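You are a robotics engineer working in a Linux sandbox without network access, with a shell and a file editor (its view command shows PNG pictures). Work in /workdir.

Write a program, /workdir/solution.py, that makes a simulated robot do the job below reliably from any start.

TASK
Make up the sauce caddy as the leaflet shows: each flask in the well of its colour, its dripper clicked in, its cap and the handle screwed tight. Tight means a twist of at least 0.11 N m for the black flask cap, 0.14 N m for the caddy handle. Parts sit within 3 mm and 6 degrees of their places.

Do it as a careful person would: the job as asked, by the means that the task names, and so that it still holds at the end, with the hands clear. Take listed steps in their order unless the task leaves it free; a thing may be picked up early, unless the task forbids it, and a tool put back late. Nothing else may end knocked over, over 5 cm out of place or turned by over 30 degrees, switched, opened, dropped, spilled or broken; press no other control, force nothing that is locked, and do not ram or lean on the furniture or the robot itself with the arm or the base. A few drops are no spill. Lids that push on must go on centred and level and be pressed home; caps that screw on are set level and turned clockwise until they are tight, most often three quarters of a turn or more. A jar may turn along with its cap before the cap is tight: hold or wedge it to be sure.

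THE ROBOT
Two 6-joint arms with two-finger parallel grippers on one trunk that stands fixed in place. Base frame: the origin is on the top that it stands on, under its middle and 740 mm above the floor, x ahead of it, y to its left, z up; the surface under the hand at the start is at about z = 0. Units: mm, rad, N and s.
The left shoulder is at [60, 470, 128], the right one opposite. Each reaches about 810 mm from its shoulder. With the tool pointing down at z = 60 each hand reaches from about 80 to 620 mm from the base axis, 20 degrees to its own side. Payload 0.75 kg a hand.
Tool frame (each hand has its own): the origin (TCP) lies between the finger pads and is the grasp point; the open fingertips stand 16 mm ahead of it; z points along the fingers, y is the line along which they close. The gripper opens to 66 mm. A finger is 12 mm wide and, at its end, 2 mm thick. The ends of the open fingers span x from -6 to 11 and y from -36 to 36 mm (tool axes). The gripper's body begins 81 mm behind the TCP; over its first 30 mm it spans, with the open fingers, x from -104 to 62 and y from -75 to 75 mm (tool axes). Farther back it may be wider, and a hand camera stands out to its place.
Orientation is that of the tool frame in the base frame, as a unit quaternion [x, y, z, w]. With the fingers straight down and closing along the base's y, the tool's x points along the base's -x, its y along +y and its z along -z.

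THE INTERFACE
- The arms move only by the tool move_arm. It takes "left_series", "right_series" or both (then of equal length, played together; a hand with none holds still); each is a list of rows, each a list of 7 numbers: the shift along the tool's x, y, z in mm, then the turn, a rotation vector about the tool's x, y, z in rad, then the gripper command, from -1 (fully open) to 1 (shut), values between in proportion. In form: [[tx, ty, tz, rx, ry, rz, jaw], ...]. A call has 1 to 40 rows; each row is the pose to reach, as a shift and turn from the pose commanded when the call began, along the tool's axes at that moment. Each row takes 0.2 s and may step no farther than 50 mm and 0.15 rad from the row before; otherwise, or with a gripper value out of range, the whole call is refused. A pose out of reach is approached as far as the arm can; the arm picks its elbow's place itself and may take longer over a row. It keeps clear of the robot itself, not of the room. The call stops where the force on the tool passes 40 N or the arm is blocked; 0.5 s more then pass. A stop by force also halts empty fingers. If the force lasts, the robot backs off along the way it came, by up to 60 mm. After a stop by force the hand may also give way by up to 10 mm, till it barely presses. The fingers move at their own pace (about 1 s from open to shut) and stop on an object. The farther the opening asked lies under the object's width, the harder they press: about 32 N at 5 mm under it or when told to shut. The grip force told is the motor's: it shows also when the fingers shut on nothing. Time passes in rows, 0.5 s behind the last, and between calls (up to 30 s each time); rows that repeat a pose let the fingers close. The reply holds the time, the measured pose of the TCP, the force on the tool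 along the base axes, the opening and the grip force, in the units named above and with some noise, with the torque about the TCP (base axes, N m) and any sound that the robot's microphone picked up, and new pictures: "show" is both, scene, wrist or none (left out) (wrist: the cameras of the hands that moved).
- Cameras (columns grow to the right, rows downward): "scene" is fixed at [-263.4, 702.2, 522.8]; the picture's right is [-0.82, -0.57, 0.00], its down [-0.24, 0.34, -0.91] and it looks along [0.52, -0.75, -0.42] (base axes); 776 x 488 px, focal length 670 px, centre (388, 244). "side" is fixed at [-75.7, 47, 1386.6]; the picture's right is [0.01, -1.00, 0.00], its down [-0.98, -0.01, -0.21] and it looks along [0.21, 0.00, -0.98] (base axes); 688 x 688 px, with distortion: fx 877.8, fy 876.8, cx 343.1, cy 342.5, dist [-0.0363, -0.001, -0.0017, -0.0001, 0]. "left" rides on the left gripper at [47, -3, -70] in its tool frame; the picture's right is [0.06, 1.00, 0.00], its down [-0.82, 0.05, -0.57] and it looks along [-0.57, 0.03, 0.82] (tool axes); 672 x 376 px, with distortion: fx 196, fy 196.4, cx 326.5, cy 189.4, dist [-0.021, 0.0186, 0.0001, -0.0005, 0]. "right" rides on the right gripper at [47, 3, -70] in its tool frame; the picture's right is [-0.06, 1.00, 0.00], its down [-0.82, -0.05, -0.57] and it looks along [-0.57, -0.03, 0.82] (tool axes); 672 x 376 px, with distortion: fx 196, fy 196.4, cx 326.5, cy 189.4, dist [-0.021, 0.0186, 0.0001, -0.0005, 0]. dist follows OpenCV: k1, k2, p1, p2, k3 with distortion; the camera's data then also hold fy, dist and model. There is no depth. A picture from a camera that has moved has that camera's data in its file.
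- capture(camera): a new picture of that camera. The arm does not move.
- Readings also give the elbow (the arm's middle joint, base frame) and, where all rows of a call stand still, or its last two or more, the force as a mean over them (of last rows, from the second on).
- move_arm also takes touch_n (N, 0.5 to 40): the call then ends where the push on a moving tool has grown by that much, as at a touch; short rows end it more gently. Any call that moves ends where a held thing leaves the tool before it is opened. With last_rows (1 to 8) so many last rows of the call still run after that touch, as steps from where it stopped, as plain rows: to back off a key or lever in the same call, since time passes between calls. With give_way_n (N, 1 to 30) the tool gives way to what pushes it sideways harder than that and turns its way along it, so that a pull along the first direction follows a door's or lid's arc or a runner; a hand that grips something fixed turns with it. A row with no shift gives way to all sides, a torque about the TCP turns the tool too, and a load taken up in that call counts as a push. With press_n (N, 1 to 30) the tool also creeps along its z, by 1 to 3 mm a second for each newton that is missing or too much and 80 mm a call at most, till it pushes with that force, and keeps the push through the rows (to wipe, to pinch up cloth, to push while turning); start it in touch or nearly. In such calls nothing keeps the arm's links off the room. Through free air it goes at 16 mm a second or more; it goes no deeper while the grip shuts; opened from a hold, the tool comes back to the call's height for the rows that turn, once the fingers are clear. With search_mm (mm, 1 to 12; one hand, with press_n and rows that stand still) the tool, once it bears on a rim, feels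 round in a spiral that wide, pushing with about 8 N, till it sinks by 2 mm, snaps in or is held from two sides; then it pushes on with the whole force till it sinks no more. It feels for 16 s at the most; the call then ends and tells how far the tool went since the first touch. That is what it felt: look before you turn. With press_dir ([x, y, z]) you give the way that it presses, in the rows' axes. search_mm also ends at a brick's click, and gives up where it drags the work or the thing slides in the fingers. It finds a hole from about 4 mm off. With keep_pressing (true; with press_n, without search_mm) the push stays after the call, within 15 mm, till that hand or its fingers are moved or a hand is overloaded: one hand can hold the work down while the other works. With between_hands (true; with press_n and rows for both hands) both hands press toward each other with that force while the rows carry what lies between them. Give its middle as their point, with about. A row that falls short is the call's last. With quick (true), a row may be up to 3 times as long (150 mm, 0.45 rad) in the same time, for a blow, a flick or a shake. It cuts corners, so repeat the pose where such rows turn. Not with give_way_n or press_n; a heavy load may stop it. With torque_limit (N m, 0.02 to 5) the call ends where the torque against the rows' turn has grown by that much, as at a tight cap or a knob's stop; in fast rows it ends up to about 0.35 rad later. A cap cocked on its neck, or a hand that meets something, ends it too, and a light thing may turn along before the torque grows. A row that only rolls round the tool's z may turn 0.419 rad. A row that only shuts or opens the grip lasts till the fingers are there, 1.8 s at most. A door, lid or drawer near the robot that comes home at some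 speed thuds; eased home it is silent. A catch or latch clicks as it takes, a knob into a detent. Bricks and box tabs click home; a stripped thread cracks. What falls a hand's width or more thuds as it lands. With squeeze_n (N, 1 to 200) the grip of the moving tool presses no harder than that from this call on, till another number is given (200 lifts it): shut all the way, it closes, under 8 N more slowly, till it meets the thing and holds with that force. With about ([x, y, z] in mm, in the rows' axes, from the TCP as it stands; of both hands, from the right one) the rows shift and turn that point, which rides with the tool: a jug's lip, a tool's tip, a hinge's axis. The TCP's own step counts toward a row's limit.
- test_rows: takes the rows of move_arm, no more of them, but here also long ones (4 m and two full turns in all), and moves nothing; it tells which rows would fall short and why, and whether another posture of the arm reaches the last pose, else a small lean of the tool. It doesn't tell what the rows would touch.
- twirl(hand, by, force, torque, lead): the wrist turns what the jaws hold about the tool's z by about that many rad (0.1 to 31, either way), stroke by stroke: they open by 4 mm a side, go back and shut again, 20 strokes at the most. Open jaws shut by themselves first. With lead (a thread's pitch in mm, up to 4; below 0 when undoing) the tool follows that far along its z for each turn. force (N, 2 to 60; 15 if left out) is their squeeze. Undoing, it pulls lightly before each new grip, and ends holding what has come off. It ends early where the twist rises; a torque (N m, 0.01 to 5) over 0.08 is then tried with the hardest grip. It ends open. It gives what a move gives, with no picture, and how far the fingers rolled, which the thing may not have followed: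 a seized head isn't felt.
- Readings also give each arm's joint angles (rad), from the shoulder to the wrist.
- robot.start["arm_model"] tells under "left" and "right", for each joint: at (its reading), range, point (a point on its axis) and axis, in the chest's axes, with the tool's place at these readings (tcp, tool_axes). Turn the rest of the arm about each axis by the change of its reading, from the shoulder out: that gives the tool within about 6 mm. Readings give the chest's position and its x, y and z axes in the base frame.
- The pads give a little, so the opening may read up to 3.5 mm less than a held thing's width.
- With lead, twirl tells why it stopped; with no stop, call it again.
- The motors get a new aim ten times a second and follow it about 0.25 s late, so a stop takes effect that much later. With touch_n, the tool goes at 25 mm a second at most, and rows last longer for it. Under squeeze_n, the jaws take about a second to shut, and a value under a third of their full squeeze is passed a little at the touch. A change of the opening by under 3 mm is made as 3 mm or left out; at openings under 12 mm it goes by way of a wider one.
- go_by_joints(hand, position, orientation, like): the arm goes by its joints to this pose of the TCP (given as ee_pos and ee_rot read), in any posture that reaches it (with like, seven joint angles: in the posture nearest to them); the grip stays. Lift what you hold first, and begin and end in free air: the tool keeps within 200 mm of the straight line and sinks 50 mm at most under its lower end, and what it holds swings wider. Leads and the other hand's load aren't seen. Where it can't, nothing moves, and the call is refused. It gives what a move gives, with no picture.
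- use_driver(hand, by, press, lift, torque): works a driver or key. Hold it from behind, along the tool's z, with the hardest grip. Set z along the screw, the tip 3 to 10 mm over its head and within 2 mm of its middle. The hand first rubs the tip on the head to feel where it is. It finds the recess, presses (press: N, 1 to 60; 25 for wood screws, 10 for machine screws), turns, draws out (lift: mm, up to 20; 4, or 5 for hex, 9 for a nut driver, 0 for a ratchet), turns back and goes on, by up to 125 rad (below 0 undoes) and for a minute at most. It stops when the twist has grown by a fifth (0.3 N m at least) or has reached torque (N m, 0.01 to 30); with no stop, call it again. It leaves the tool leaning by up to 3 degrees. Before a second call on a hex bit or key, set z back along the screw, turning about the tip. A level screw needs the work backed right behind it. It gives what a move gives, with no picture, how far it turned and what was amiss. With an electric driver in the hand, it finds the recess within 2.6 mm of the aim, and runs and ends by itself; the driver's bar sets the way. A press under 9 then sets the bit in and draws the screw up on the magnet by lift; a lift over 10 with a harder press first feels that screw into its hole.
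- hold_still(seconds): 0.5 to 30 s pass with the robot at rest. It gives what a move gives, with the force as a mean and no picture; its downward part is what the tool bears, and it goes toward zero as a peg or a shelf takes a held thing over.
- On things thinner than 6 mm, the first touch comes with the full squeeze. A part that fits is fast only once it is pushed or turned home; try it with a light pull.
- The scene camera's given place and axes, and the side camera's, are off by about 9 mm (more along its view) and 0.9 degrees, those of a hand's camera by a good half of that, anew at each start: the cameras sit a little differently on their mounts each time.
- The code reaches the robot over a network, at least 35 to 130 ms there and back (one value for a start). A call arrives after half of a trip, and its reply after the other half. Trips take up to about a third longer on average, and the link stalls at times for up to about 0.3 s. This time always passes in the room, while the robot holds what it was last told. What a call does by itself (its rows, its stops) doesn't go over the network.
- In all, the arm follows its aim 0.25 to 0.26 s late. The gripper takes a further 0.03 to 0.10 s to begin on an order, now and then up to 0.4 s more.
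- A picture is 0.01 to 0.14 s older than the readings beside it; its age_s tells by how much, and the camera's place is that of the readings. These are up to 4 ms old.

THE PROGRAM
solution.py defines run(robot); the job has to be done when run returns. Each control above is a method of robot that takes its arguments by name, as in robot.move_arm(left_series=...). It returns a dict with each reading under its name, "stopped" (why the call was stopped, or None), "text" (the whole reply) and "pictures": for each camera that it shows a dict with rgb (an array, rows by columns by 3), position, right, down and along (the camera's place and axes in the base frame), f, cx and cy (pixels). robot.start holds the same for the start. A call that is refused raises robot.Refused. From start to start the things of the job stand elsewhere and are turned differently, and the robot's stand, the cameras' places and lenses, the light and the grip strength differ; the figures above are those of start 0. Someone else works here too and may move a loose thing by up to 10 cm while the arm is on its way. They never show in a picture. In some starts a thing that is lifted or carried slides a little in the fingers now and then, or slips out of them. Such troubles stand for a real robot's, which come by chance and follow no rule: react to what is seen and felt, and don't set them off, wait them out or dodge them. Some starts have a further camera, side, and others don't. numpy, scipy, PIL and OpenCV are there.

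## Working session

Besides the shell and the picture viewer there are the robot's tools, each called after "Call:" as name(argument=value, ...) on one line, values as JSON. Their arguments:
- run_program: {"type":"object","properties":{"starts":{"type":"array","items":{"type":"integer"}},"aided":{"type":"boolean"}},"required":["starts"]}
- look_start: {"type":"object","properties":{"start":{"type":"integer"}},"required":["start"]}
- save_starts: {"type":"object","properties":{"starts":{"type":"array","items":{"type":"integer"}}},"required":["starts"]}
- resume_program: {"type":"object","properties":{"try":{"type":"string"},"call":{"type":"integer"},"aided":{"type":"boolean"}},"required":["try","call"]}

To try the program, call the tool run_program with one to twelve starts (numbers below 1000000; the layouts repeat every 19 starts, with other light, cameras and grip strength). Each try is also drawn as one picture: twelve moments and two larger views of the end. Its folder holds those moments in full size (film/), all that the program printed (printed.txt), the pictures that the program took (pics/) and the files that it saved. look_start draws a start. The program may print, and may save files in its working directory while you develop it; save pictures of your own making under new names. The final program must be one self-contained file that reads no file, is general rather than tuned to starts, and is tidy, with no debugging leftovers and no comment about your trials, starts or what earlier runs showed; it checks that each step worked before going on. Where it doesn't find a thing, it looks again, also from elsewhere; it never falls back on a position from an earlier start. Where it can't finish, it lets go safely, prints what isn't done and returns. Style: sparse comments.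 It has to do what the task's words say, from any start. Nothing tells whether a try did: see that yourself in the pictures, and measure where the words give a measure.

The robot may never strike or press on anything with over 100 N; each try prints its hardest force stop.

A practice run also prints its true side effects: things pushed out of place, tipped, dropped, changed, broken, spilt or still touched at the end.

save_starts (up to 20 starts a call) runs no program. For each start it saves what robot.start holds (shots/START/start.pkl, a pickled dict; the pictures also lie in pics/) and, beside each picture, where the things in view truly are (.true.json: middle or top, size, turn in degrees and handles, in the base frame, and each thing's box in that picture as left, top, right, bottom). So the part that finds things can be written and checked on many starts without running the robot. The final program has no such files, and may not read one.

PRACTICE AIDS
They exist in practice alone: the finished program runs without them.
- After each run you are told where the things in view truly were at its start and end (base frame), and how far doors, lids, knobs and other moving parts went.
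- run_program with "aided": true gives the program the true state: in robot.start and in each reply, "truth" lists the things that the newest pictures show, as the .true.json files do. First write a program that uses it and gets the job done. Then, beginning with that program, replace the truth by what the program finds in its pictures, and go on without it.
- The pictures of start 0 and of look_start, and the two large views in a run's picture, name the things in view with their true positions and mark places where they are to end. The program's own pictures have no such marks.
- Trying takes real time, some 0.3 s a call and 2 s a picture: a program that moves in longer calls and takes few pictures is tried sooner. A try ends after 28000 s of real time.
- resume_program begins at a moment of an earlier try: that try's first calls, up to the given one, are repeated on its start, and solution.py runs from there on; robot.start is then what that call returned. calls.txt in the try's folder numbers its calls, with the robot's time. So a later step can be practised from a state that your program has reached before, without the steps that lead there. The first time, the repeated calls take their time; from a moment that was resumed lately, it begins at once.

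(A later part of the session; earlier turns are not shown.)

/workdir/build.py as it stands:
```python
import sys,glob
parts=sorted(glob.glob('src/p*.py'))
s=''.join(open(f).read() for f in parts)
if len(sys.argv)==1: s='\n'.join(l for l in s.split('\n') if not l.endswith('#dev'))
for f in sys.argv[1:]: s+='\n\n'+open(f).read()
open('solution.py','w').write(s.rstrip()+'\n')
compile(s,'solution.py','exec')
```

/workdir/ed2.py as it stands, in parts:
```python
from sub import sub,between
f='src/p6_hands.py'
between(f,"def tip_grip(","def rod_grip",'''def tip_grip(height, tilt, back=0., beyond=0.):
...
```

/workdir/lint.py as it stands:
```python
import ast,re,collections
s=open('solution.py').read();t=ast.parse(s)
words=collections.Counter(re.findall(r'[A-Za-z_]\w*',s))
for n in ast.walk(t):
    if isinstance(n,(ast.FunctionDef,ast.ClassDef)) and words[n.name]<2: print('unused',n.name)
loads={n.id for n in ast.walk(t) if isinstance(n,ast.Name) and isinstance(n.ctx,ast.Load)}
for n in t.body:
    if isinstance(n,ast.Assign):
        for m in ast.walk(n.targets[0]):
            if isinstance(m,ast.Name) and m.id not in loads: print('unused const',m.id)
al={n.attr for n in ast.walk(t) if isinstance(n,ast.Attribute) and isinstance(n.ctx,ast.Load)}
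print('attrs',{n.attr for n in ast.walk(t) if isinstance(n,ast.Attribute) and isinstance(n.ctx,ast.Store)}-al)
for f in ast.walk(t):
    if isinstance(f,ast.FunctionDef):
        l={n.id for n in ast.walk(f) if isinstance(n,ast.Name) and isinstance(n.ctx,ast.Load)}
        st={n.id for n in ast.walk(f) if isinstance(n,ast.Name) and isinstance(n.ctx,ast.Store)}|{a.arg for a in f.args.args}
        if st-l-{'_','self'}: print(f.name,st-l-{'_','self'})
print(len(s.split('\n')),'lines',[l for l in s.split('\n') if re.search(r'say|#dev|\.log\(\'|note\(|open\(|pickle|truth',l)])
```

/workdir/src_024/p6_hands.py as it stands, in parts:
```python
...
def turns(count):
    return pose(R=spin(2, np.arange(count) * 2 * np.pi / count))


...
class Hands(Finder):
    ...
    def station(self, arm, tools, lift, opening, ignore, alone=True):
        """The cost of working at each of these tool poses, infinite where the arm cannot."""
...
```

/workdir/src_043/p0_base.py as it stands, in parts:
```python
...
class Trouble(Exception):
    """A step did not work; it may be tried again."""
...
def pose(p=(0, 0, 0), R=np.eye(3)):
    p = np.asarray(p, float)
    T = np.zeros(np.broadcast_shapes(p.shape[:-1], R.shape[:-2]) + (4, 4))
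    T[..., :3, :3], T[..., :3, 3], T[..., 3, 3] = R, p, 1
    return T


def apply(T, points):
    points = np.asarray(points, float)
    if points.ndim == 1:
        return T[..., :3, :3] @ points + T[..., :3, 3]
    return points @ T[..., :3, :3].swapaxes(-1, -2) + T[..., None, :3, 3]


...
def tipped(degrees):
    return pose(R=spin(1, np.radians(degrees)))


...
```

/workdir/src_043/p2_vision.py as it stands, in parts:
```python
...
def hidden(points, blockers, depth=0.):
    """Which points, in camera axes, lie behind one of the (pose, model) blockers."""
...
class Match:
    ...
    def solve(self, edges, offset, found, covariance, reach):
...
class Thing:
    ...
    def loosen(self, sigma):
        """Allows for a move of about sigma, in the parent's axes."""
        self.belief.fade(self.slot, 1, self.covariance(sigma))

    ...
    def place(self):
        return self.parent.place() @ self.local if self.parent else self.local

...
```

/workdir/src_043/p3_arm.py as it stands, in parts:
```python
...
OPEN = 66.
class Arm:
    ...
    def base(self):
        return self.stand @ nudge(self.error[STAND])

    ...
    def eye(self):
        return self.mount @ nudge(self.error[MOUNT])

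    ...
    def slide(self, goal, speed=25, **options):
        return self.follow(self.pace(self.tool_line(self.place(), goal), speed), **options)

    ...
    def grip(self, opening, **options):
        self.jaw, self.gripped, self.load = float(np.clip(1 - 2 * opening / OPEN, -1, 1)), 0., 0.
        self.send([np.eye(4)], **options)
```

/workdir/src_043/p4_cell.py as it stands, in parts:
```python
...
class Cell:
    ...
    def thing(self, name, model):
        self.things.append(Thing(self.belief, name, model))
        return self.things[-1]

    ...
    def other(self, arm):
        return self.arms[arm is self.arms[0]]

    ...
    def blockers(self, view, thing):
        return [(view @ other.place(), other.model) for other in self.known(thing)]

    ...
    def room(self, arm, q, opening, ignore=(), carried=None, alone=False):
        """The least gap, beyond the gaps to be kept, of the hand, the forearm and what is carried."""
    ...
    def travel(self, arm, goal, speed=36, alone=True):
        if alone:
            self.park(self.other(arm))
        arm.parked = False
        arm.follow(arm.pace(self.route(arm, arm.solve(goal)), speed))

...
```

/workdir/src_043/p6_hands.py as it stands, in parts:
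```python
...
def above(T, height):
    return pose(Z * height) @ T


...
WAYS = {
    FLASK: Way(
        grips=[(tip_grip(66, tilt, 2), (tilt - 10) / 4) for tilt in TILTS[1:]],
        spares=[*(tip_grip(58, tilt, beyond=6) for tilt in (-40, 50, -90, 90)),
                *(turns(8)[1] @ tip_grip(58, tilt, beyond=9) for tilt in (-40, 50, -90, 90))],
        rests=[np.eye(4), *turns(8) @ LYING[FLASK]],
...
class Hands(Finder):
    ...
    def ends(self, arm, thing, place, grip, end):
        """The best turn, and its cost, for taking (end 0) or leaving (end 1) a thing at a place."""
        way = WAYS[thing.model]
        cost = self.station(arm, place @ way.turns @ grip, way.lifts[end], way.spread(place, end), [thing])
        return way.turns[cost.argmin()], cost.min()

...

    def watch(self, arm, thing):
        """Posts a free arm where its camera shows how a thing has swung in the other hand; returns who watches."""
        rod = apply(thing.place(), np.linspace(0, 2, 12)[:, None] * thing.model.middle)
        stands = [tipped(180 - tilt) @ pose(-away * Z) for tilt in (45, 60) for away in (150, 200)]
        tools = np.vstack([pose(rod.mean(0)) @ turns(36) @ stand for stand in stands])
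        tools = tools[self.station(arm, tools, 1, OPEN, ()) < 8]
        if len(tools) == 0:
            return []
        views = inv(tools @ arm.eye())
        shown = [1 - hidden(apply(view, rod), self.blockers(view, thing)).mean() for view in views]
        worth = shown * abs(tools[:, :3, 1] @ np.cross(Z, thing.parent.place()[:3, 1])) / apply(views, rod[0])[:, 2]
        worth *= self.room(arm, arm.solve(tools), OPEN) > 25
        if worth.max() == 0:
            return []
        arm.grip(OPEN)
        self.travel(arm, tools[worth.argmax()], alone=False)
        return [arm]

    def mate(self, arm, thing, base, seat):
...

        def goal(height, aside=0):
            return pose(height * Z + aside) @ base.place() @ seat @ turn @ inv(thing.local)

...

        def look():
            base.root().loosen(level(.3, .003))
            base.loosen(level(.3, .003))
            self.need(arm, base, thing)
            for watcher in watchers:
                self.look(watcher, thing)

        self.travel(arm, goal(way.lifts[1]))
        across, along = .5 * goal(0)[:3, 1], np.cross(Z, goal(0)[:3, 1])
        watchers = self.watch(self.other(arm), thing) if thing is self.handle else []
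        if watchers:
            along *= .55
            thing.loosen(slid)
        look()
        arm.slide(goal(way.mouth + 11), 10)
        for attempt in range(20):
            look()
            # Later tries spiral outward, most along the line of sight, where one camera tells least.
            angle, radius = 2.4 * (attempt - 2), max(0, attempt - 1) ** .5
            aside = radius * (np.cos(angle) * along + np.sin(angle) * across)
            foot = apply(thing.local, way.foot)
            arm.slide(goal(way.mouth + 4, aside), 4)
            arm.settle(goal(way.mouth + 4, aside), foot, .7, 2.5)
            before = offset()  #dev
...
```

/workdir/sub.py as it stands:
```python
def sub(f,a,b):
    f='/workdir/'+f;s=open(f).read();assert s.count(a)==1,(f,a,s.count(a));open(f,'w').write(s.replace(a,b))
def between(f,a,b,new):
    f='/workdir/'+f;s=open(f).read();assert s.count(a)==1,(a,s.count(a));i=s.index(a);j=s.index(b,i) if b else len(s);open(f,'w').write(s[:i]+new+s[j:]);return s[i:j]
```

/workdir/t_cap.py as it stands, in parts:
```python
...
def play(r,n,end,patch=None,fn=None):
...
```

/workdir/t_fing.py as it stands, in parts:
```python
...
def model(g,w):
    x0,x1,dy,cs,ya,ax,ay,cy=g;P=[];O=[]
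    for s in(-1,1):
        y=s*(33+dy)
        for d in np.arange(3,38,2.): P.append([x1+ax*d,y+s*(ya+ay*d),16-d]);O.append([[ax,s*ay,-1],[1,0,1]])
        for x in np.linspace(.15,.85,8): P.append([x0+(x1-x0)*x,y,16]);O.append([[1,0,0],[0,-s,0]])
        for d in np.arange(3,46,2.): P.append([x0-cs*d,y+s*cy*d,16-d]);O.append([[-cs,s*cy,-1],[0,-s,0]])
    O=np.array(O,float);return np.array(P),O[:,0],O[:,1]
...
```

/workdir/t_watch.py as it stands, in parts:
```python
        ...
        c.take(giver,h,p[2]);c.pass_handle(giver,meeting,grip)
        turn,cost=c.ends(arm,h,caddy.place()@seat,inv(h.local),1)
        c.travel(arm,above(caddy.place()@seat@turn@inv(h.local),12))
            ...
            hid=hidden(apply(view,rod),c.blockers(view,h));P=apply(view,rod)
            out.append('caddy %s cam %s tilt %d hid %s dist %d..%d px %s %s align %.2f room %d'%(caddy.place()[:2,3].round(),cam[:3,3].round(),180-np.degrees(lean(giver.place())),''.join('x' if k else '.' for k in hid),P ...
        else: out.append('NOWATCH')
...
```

View /tmp/m.png

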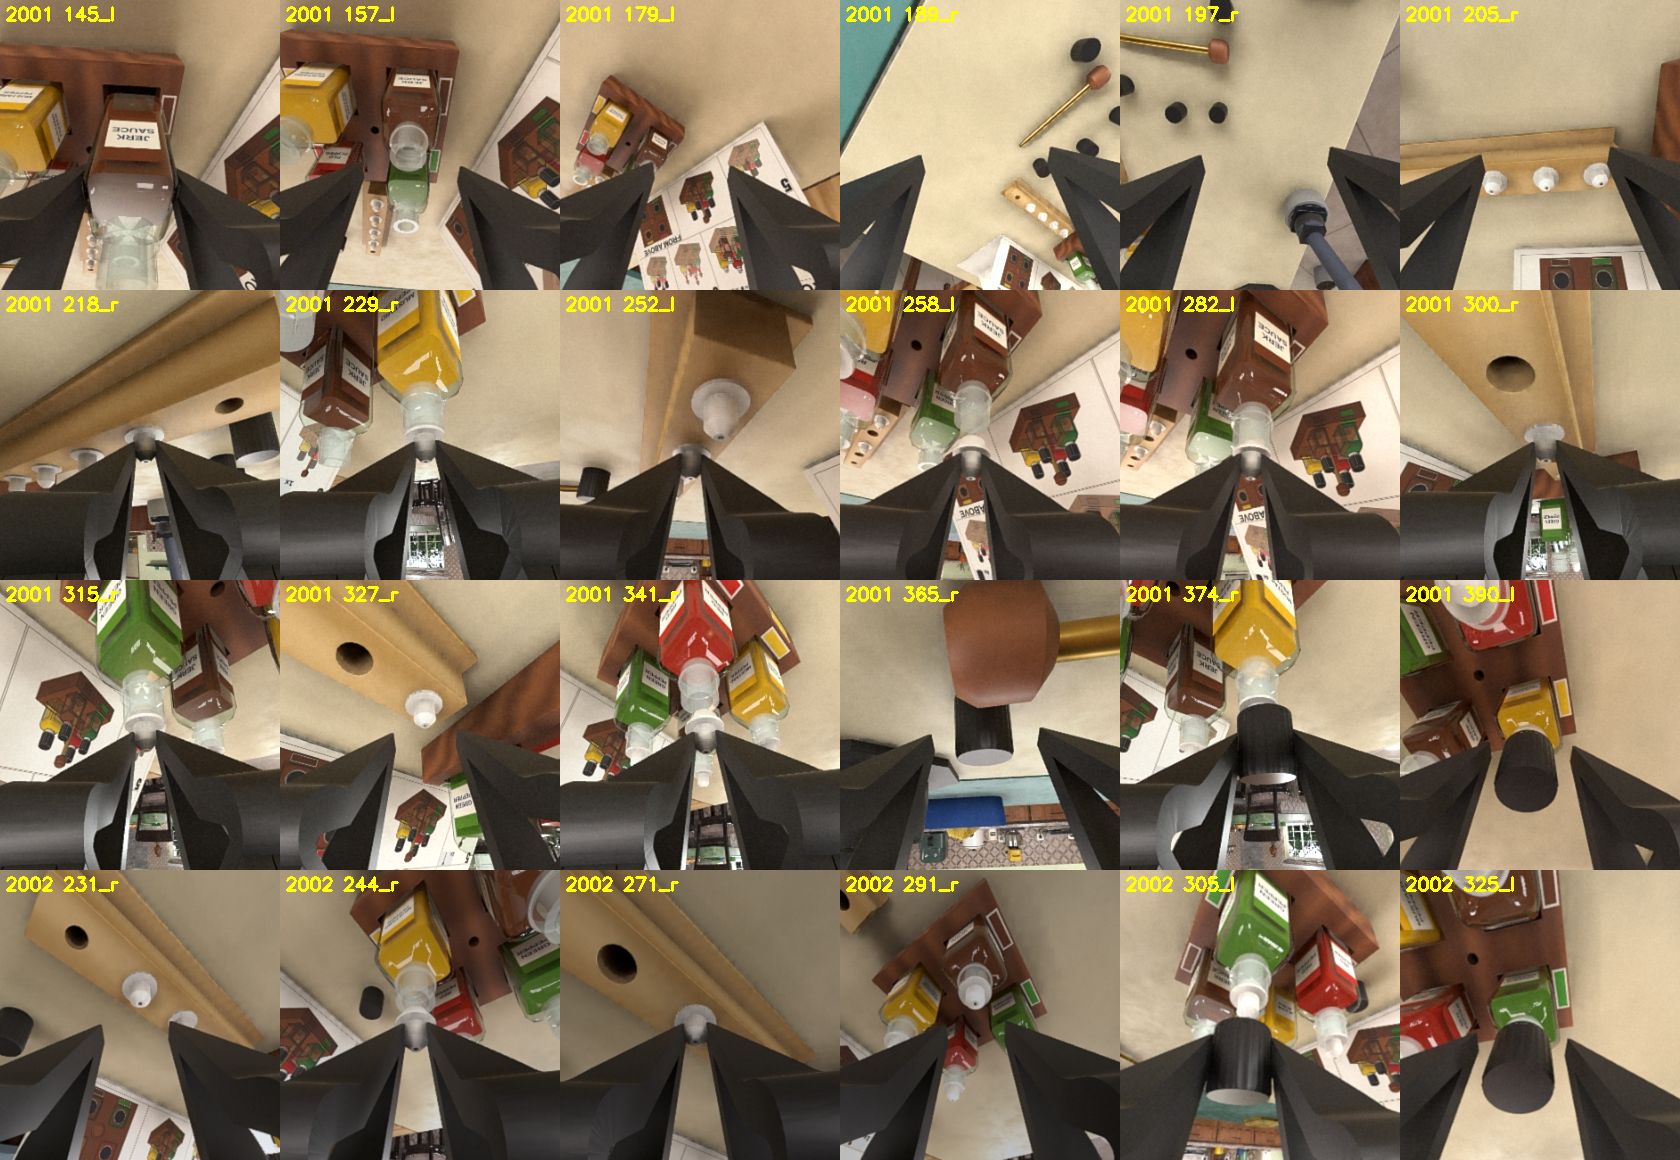

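```bash
cd /workdir && export OMP_NUM_THREADS=1 OPENBLAS_NUM_THREADS=1 && cat > ed1.py <<'EOF'
from sub import *
f='src/p6_hands.py'
between(f,"    def watch(self","        def goal(height",'''    def approach(self, arm, thing, place, bonus=0):
        """Brings the held thing over a place in the cheapest of its turns; returns that turn."""
        way = WAYS[thing.model]
        tools = place @ way.turns @ inv(thing.local)
        cost = self.station(arm, tools, way.lifts[1], way.spreads[1], [thing]) - bonus
        if cost.min() == np.inf:
            raise Trouble('the %s cannot be brought to its place in this grip' % thing.name)
        self.travel(arm, above(tools[cost.argmin()], way.lifts[1]))
        return way.turns[cost.argmin()]

    def approach_watched(self, arm, thing, place):
        """A long thing swings unseen by its holder, so the other arm looks on from the side, if it can.

        Returns the thing's turn and who watches.
        """
        way, watcher = WAYS[thing.model], self.other(arm)
        rod = apply(above(place, way.lifts[1]), np.linspace(0, 2, 12)[:, None] * thing.model.middle)
        stands = [tipped(180 - tilt) @ pose(-away * Z) for tilt in (45, 60) for away in (150, 200)]
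        posts = np.vstack([pose(rod.mean(0), place[:3, :3]) @ turns(36) @ stand for stand in stands])
        views = inv(posts @ watcher.eye())
        sight = (self.station(watcher, posts, 1, OPEN, ()) < 8) * 200 / apply(views, rod[0])[:, 2]
        for k in np.flatnonzero(sight):
            sight[k] *= 1 - hidden(apply(views[k], rod), self.blockers(views[k], thing)).mean()

        def worth(tools):
            return sight * abs(np.cross(Z, tools[..., :3, 1]) @ posts[:, :3, 1].T)

        turn = self.approach(arm, thing, place, 10 * worth(place @ way.turns @ inv(thing.local)).max(1))
        choice = worth(arm.place()) * (self.room(watcher, watcher.solve(posts), OPEN) > 25)
        if not choice.any():
            return turn, []
        watcher.grip(OPEN)
        self.travel(watcher, posts[choice.argmax()], alone=False)
        thing.loosen(thing.play[0] / 2)
        return turn, [watcher]

    def mate(self, arm, thing, base, seat):
        """Brings the held thing over its seat on the base and lowers it until it has gone in."""
        way = WAYS[thing.model]
        if thing is self.handle:
            turn, watchers = self.approach_watched(arm, thing, base.place() @ seat)
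        else:
            turn, watchers = self.approach(arm, thing, base.place() @ seat), []

''')
between(f,"        self.travel(arm, goal(way.lifts[1]))\n","        look()\n        arm.slide(goal(way.mouth + 11)","""        across, along = .5 * goal(0)[:3, 1], np.cross(Z, goal(0)[:3, 1]) * (.55 if watchers else 1)
""")
sub(f,"thing.loosen(slid)","thing.loosen(thing.play[0] / 2)")
f='t_watch.py'
between(f,"        turn,cost=c.ends(arm,h,","        if v:","        t0=time.time();turn,v=c.approach_watched(arm,h,caddy.place()@seat);out.append('q%s'%arm.q[2:].round(1))\n")
sub(f,"'caddy %s cam %s tilt %d hid %s dist %d..%d px %s %s align","'%.0s cam %s tilt %d hid %s dist %d%.0s px %s %.0s align")
EOF
python ed1.py && python build.py exp/full.py && (python t_watch.py 0 1 2 3 4 5 6 7 8 > /tmp/a.txt 2>&1 &  python t_watch.py 9 10 11 12 13 14 15 16 17 18 > /tmp/b.txt 2>&1; wait); cat /tmp/a.txt /tmp/b.txt
```

```text
0 0.2s Sl0 q[ 1.1 -0.   1.7 -0.9]  cam [ 261. -160.  201.] tilt 60 hid ............ dist 198 px [323.  17.]  align 1.00 room 56 parked
1 0.2s Sl0 q[ 1.4  0.   1.5 -1.2]  cam [ 131. -152.  201.] tilt 59 hid ............ dist 198 px [323.  17.]  align 1.00 room 56 parked
2 0.2s Sl0 q[ 1.2  0.   1.6 -1.2]  cam [ 306. -123.  201.] tilt 60 hid ............ dist 198 px [323.  17.]  align 1.00 room 57 parked
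3 0.2s Sl0 q[ 1.2  0.   1.6 -1.2]  cam [ 198. -166.  201.] tilt 60 hid ............ dist 199 px [323.  18.]  align 1.00 room 58 parked
4 0.2s Sl0 q[ 0.8  0.   1.8 -0.9]  cam [ 272. -198.  201.] tilt 60 hid ............ dist 198 px [322.  17.]  align 1.00 room 56 parked
5 0.2s Sr0 q[1.1 0.  1.6 1.2]  cam [366. 127. 200.] tilt 60 hid ............ dist 200 px [330.  20.]  align 1.00 room 58 parked
6 0.2s Sl10 q[ 0.9  0.1  1.6 -0.8]  cam [ 418. -129.  201.] tilt 60 hid ............ dist 199 px [323.  18.]  align 1.00 room 57 parked
7 0.2s Sl0 q[ 1.1  0.   1.7 -0.7]  cam [ 278. -138.  201.] tilt 60 hid ............ dist 198 px [323.  17.]  align 1.00 room 56 parked
8 0.2s Sr0 q[0.8 0.  1.8 1.2]  cam [349. 182. 200.] tilt 60 hid ............ dist 200 px [330.  20.]  align 1.00 room 58 parked
9 0.2s Sl20 q[ 1.1  0.2  1.3 -0.6]  cam [ 371. -145.  201.] tilt 60 hid ............ dist 199 px [323.  18.]  align 0.98 room 58 parked
10 0.5s Sr20 q[ 1.2 -0.   1.2  0. ]  cam [136. 114. 200.] tilt 60 hid xx.......... dist 200 px [330.  20.]  align 1.00 room 54 parked
11 0.3s Sl0 q[ 1.1  0.   1.7 -1. ]  cam [ 165. -192.  201.] tilt 60 hid ............ dist 198 px [322.  17.]  align 1.00 room 56 parked
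12 0.2s Sl0 q[ 1.1  0.   1.7 -0.7]  cam [ 267. -142.  201.] tilt 60 hid ............ dist 198 px [323.  17.]  align 1.00 room 56 parked
13 0.2s Sr0 q[0.7 0.  1.8 0.7]  cam [276. 180. 200.] tilt 60 hid ............ dist 200 px [330.  21.]  align 1.00 room 56 parked
14 0.2s Sl0 q[ 1.   0.   1.7 -1.3]  cam [ 268. -189.  201.] tilt 60 hid ............ dist 198 px [323.  17.]  align 1.00 room 58 parked
15 0.2s Sl0 q[ 1.4  0.   1.5 -1.1]  cam [ 165. -132.  201.] tilt 60 hid ............ dist 198 px [323.  18.]  align 1.00 room 58 parked
16 0.2s Sr0 q[ 0.9 -0.   1.7  0.8]  cam [286. 167. 200.] tilt 60 hid ............ dist 200 px [330.  19.]  align 1.00 room 56 parked
17 0.2s Sl0 q[ 1.   0.   1.7 -0.6]  cam [ 250. -146.  201.] tilt 60 hid ............ dist 198 px [323.  17.]  align 1.00 room 56 parked
18 0.2s Sl0 q[ 1.1  0.   1.7 -0.9]  cam [ 266. -152.  202.] tilt 60 hid ............ dist 198 px [323.  17.]  align 1.00 room 58 parked
```

```bash
cd /workdir && export OMP_NUM_THREADS=1 OPENBLAS_NUM_THREADS=1 && python build.py && python lint.py; awk 'length>120' solution.py | head; wc -l solution.py; diff solution.py src_043/final.txt
```

```text
attrs set()
places {'score'}
1828 lines []
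1827 solution.py
1349,1365c1349,1351
<     def approach(self, arm, thing, place, bonus=0):
<         """Brings the held thing over a place in the cheapest of its turns; returns that turn."""
<         way = WAYS[thing.model]
<         tools = place @ way.turns @ inv(thing.local)
<         cost = self.station(arm, tools, way.lifts[1], way.spreads[1], [thing]) - bonus
<         if cost.min() == np.inf:
<             raise Trouble('the %s cannot be brought to its place in this grip' % thing.name)
<         self.travel(arm, above(tools[cost.argmin()], way.lifts[1]))
<         return way.turns[cost.argmin()]
< 
<     def approach_watched(self, arm, thing, place):
<         """A long thing swings unseen by its holder, so the other arm looks on from the side, if it can.
< 
<         Returns the thing's turn and who watches.
<         """
<         way, watcher = WAYS[thing.model], self.other(arm)
<         rod = apply(above(place, way.lifts[1]), np.linspace(0, 2, 12)[:, None] * thing.model.middle)
---
>     def watch(self, arm, thing):
>         """Posts a free arm where its camera shows how a thing has swung in the other hand; returns who watches."""
>         rod = apply(thing.place(), np.linspace(0, 2, 12)[:, None] * thing.model.middle)
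1367,1383c1353,1365
<         posts = np.vstack([pose(rod.mean(0), place[:3, :3]) @ turns(36) @ stand for stand in stands])
<         views = inv(posts @ watcher.eye())
<         sight = (self.station(watcher, posts, 1, OPEN, ()) < 8) * 200 / apply(views, rod[0])[:, 2]
<         for k in np.flatnonzero(sight):
<             sight[k] *= 1 - hidden(apply(views[k], rod), self.blockers(views[k], thing)).mean()
< 
<         def worth(tools):
<             return sight * abs(np.cross(Z, tools[..., :3, 1]) @ posts[:, :3, 1].T)
< 
<         turn = self.approach(arm, thing, place, 10 * worth(place @ way.turns @ inv(thing.local)).max(1))
<         choice = worth(arm.place()) * (self.room(watcher, watcher.solve(posts), OPEN) > 25)
<         if not choice.any():
<             return turn, []
<         watcher.grip(OPEN)
<         self.travel(watcher, posts[choice.argmax()], alone=False)
<         thing.loosen(thing.play[0] / 2)
<         return turn, [watcher]
---
>         tools = np.vstack([pose(rod.mean(0)) @ turns(36) @ stand for stand in stands])
>         tools = tools[self.station(arm, tools, 1, OPEN, ()) < 8]
>         if len(tools) == 0:
>             return []
>         views = inv(tools @ arm.eye())
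>         shown = [1 - hidden(apply(view, rod), self.blockers(view, thing)).mean() for view in views]
>         worth = shown * abs(tools[:, :3, 1] @ np.cross(Z, thing.parent.place()[:3, 1])) / apply(views, rod[0])[:, 2]
>         worth *= self.room(arm, arm.solve(tools), OPEN) > 25
>         if worth.max() == 0:
>             return []
>         arm.grip(OPEN)
>         self.travel(arm, tools[worth.argmax()], alone=False)
>         return [arm]
1387,1391c1369,1372
<         way = WAYS[thing.model]
<         if thing is self.handle:
<             turn, watchers = self.approach_watched(arm, thing, base.place() @ seat)
<         else:
<             turn, watchers = self.approach(arm, thing, base.place() @ seat), []
---
>         way, slid = WAYS[thing.model], thing.play[0] / 2
>         turn, cost = self.ends(arm, thing, base.place() @ seat, inv(thing.local), 1)
>         if cost == np.inf:
>             raise Trouble('the %s cannot be brought to its place in this grip' % thing.name)
1409c1390,1395
<         across, along = .5 * goal(0)[:3, 1], np.cross(Z, goal(0)[:3, 1]) * (.55 if watchers else 1)
---
>         self.travel(arm, goal(way.lifts[1]))
>         across, along = .5 * goal(0)[:3, 1], np.cross(Z, goal(0)[:3, 1])
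>         watchers = self.watch(self.other(arm), thing) if thing is self.handle else []
>         if watchers:
>             along *= .55
>             thing.loosen(slid)
1425c1411
<             thing.loosen(thing.play[0] / 2)
---
>             thing.loosen(slid)
```

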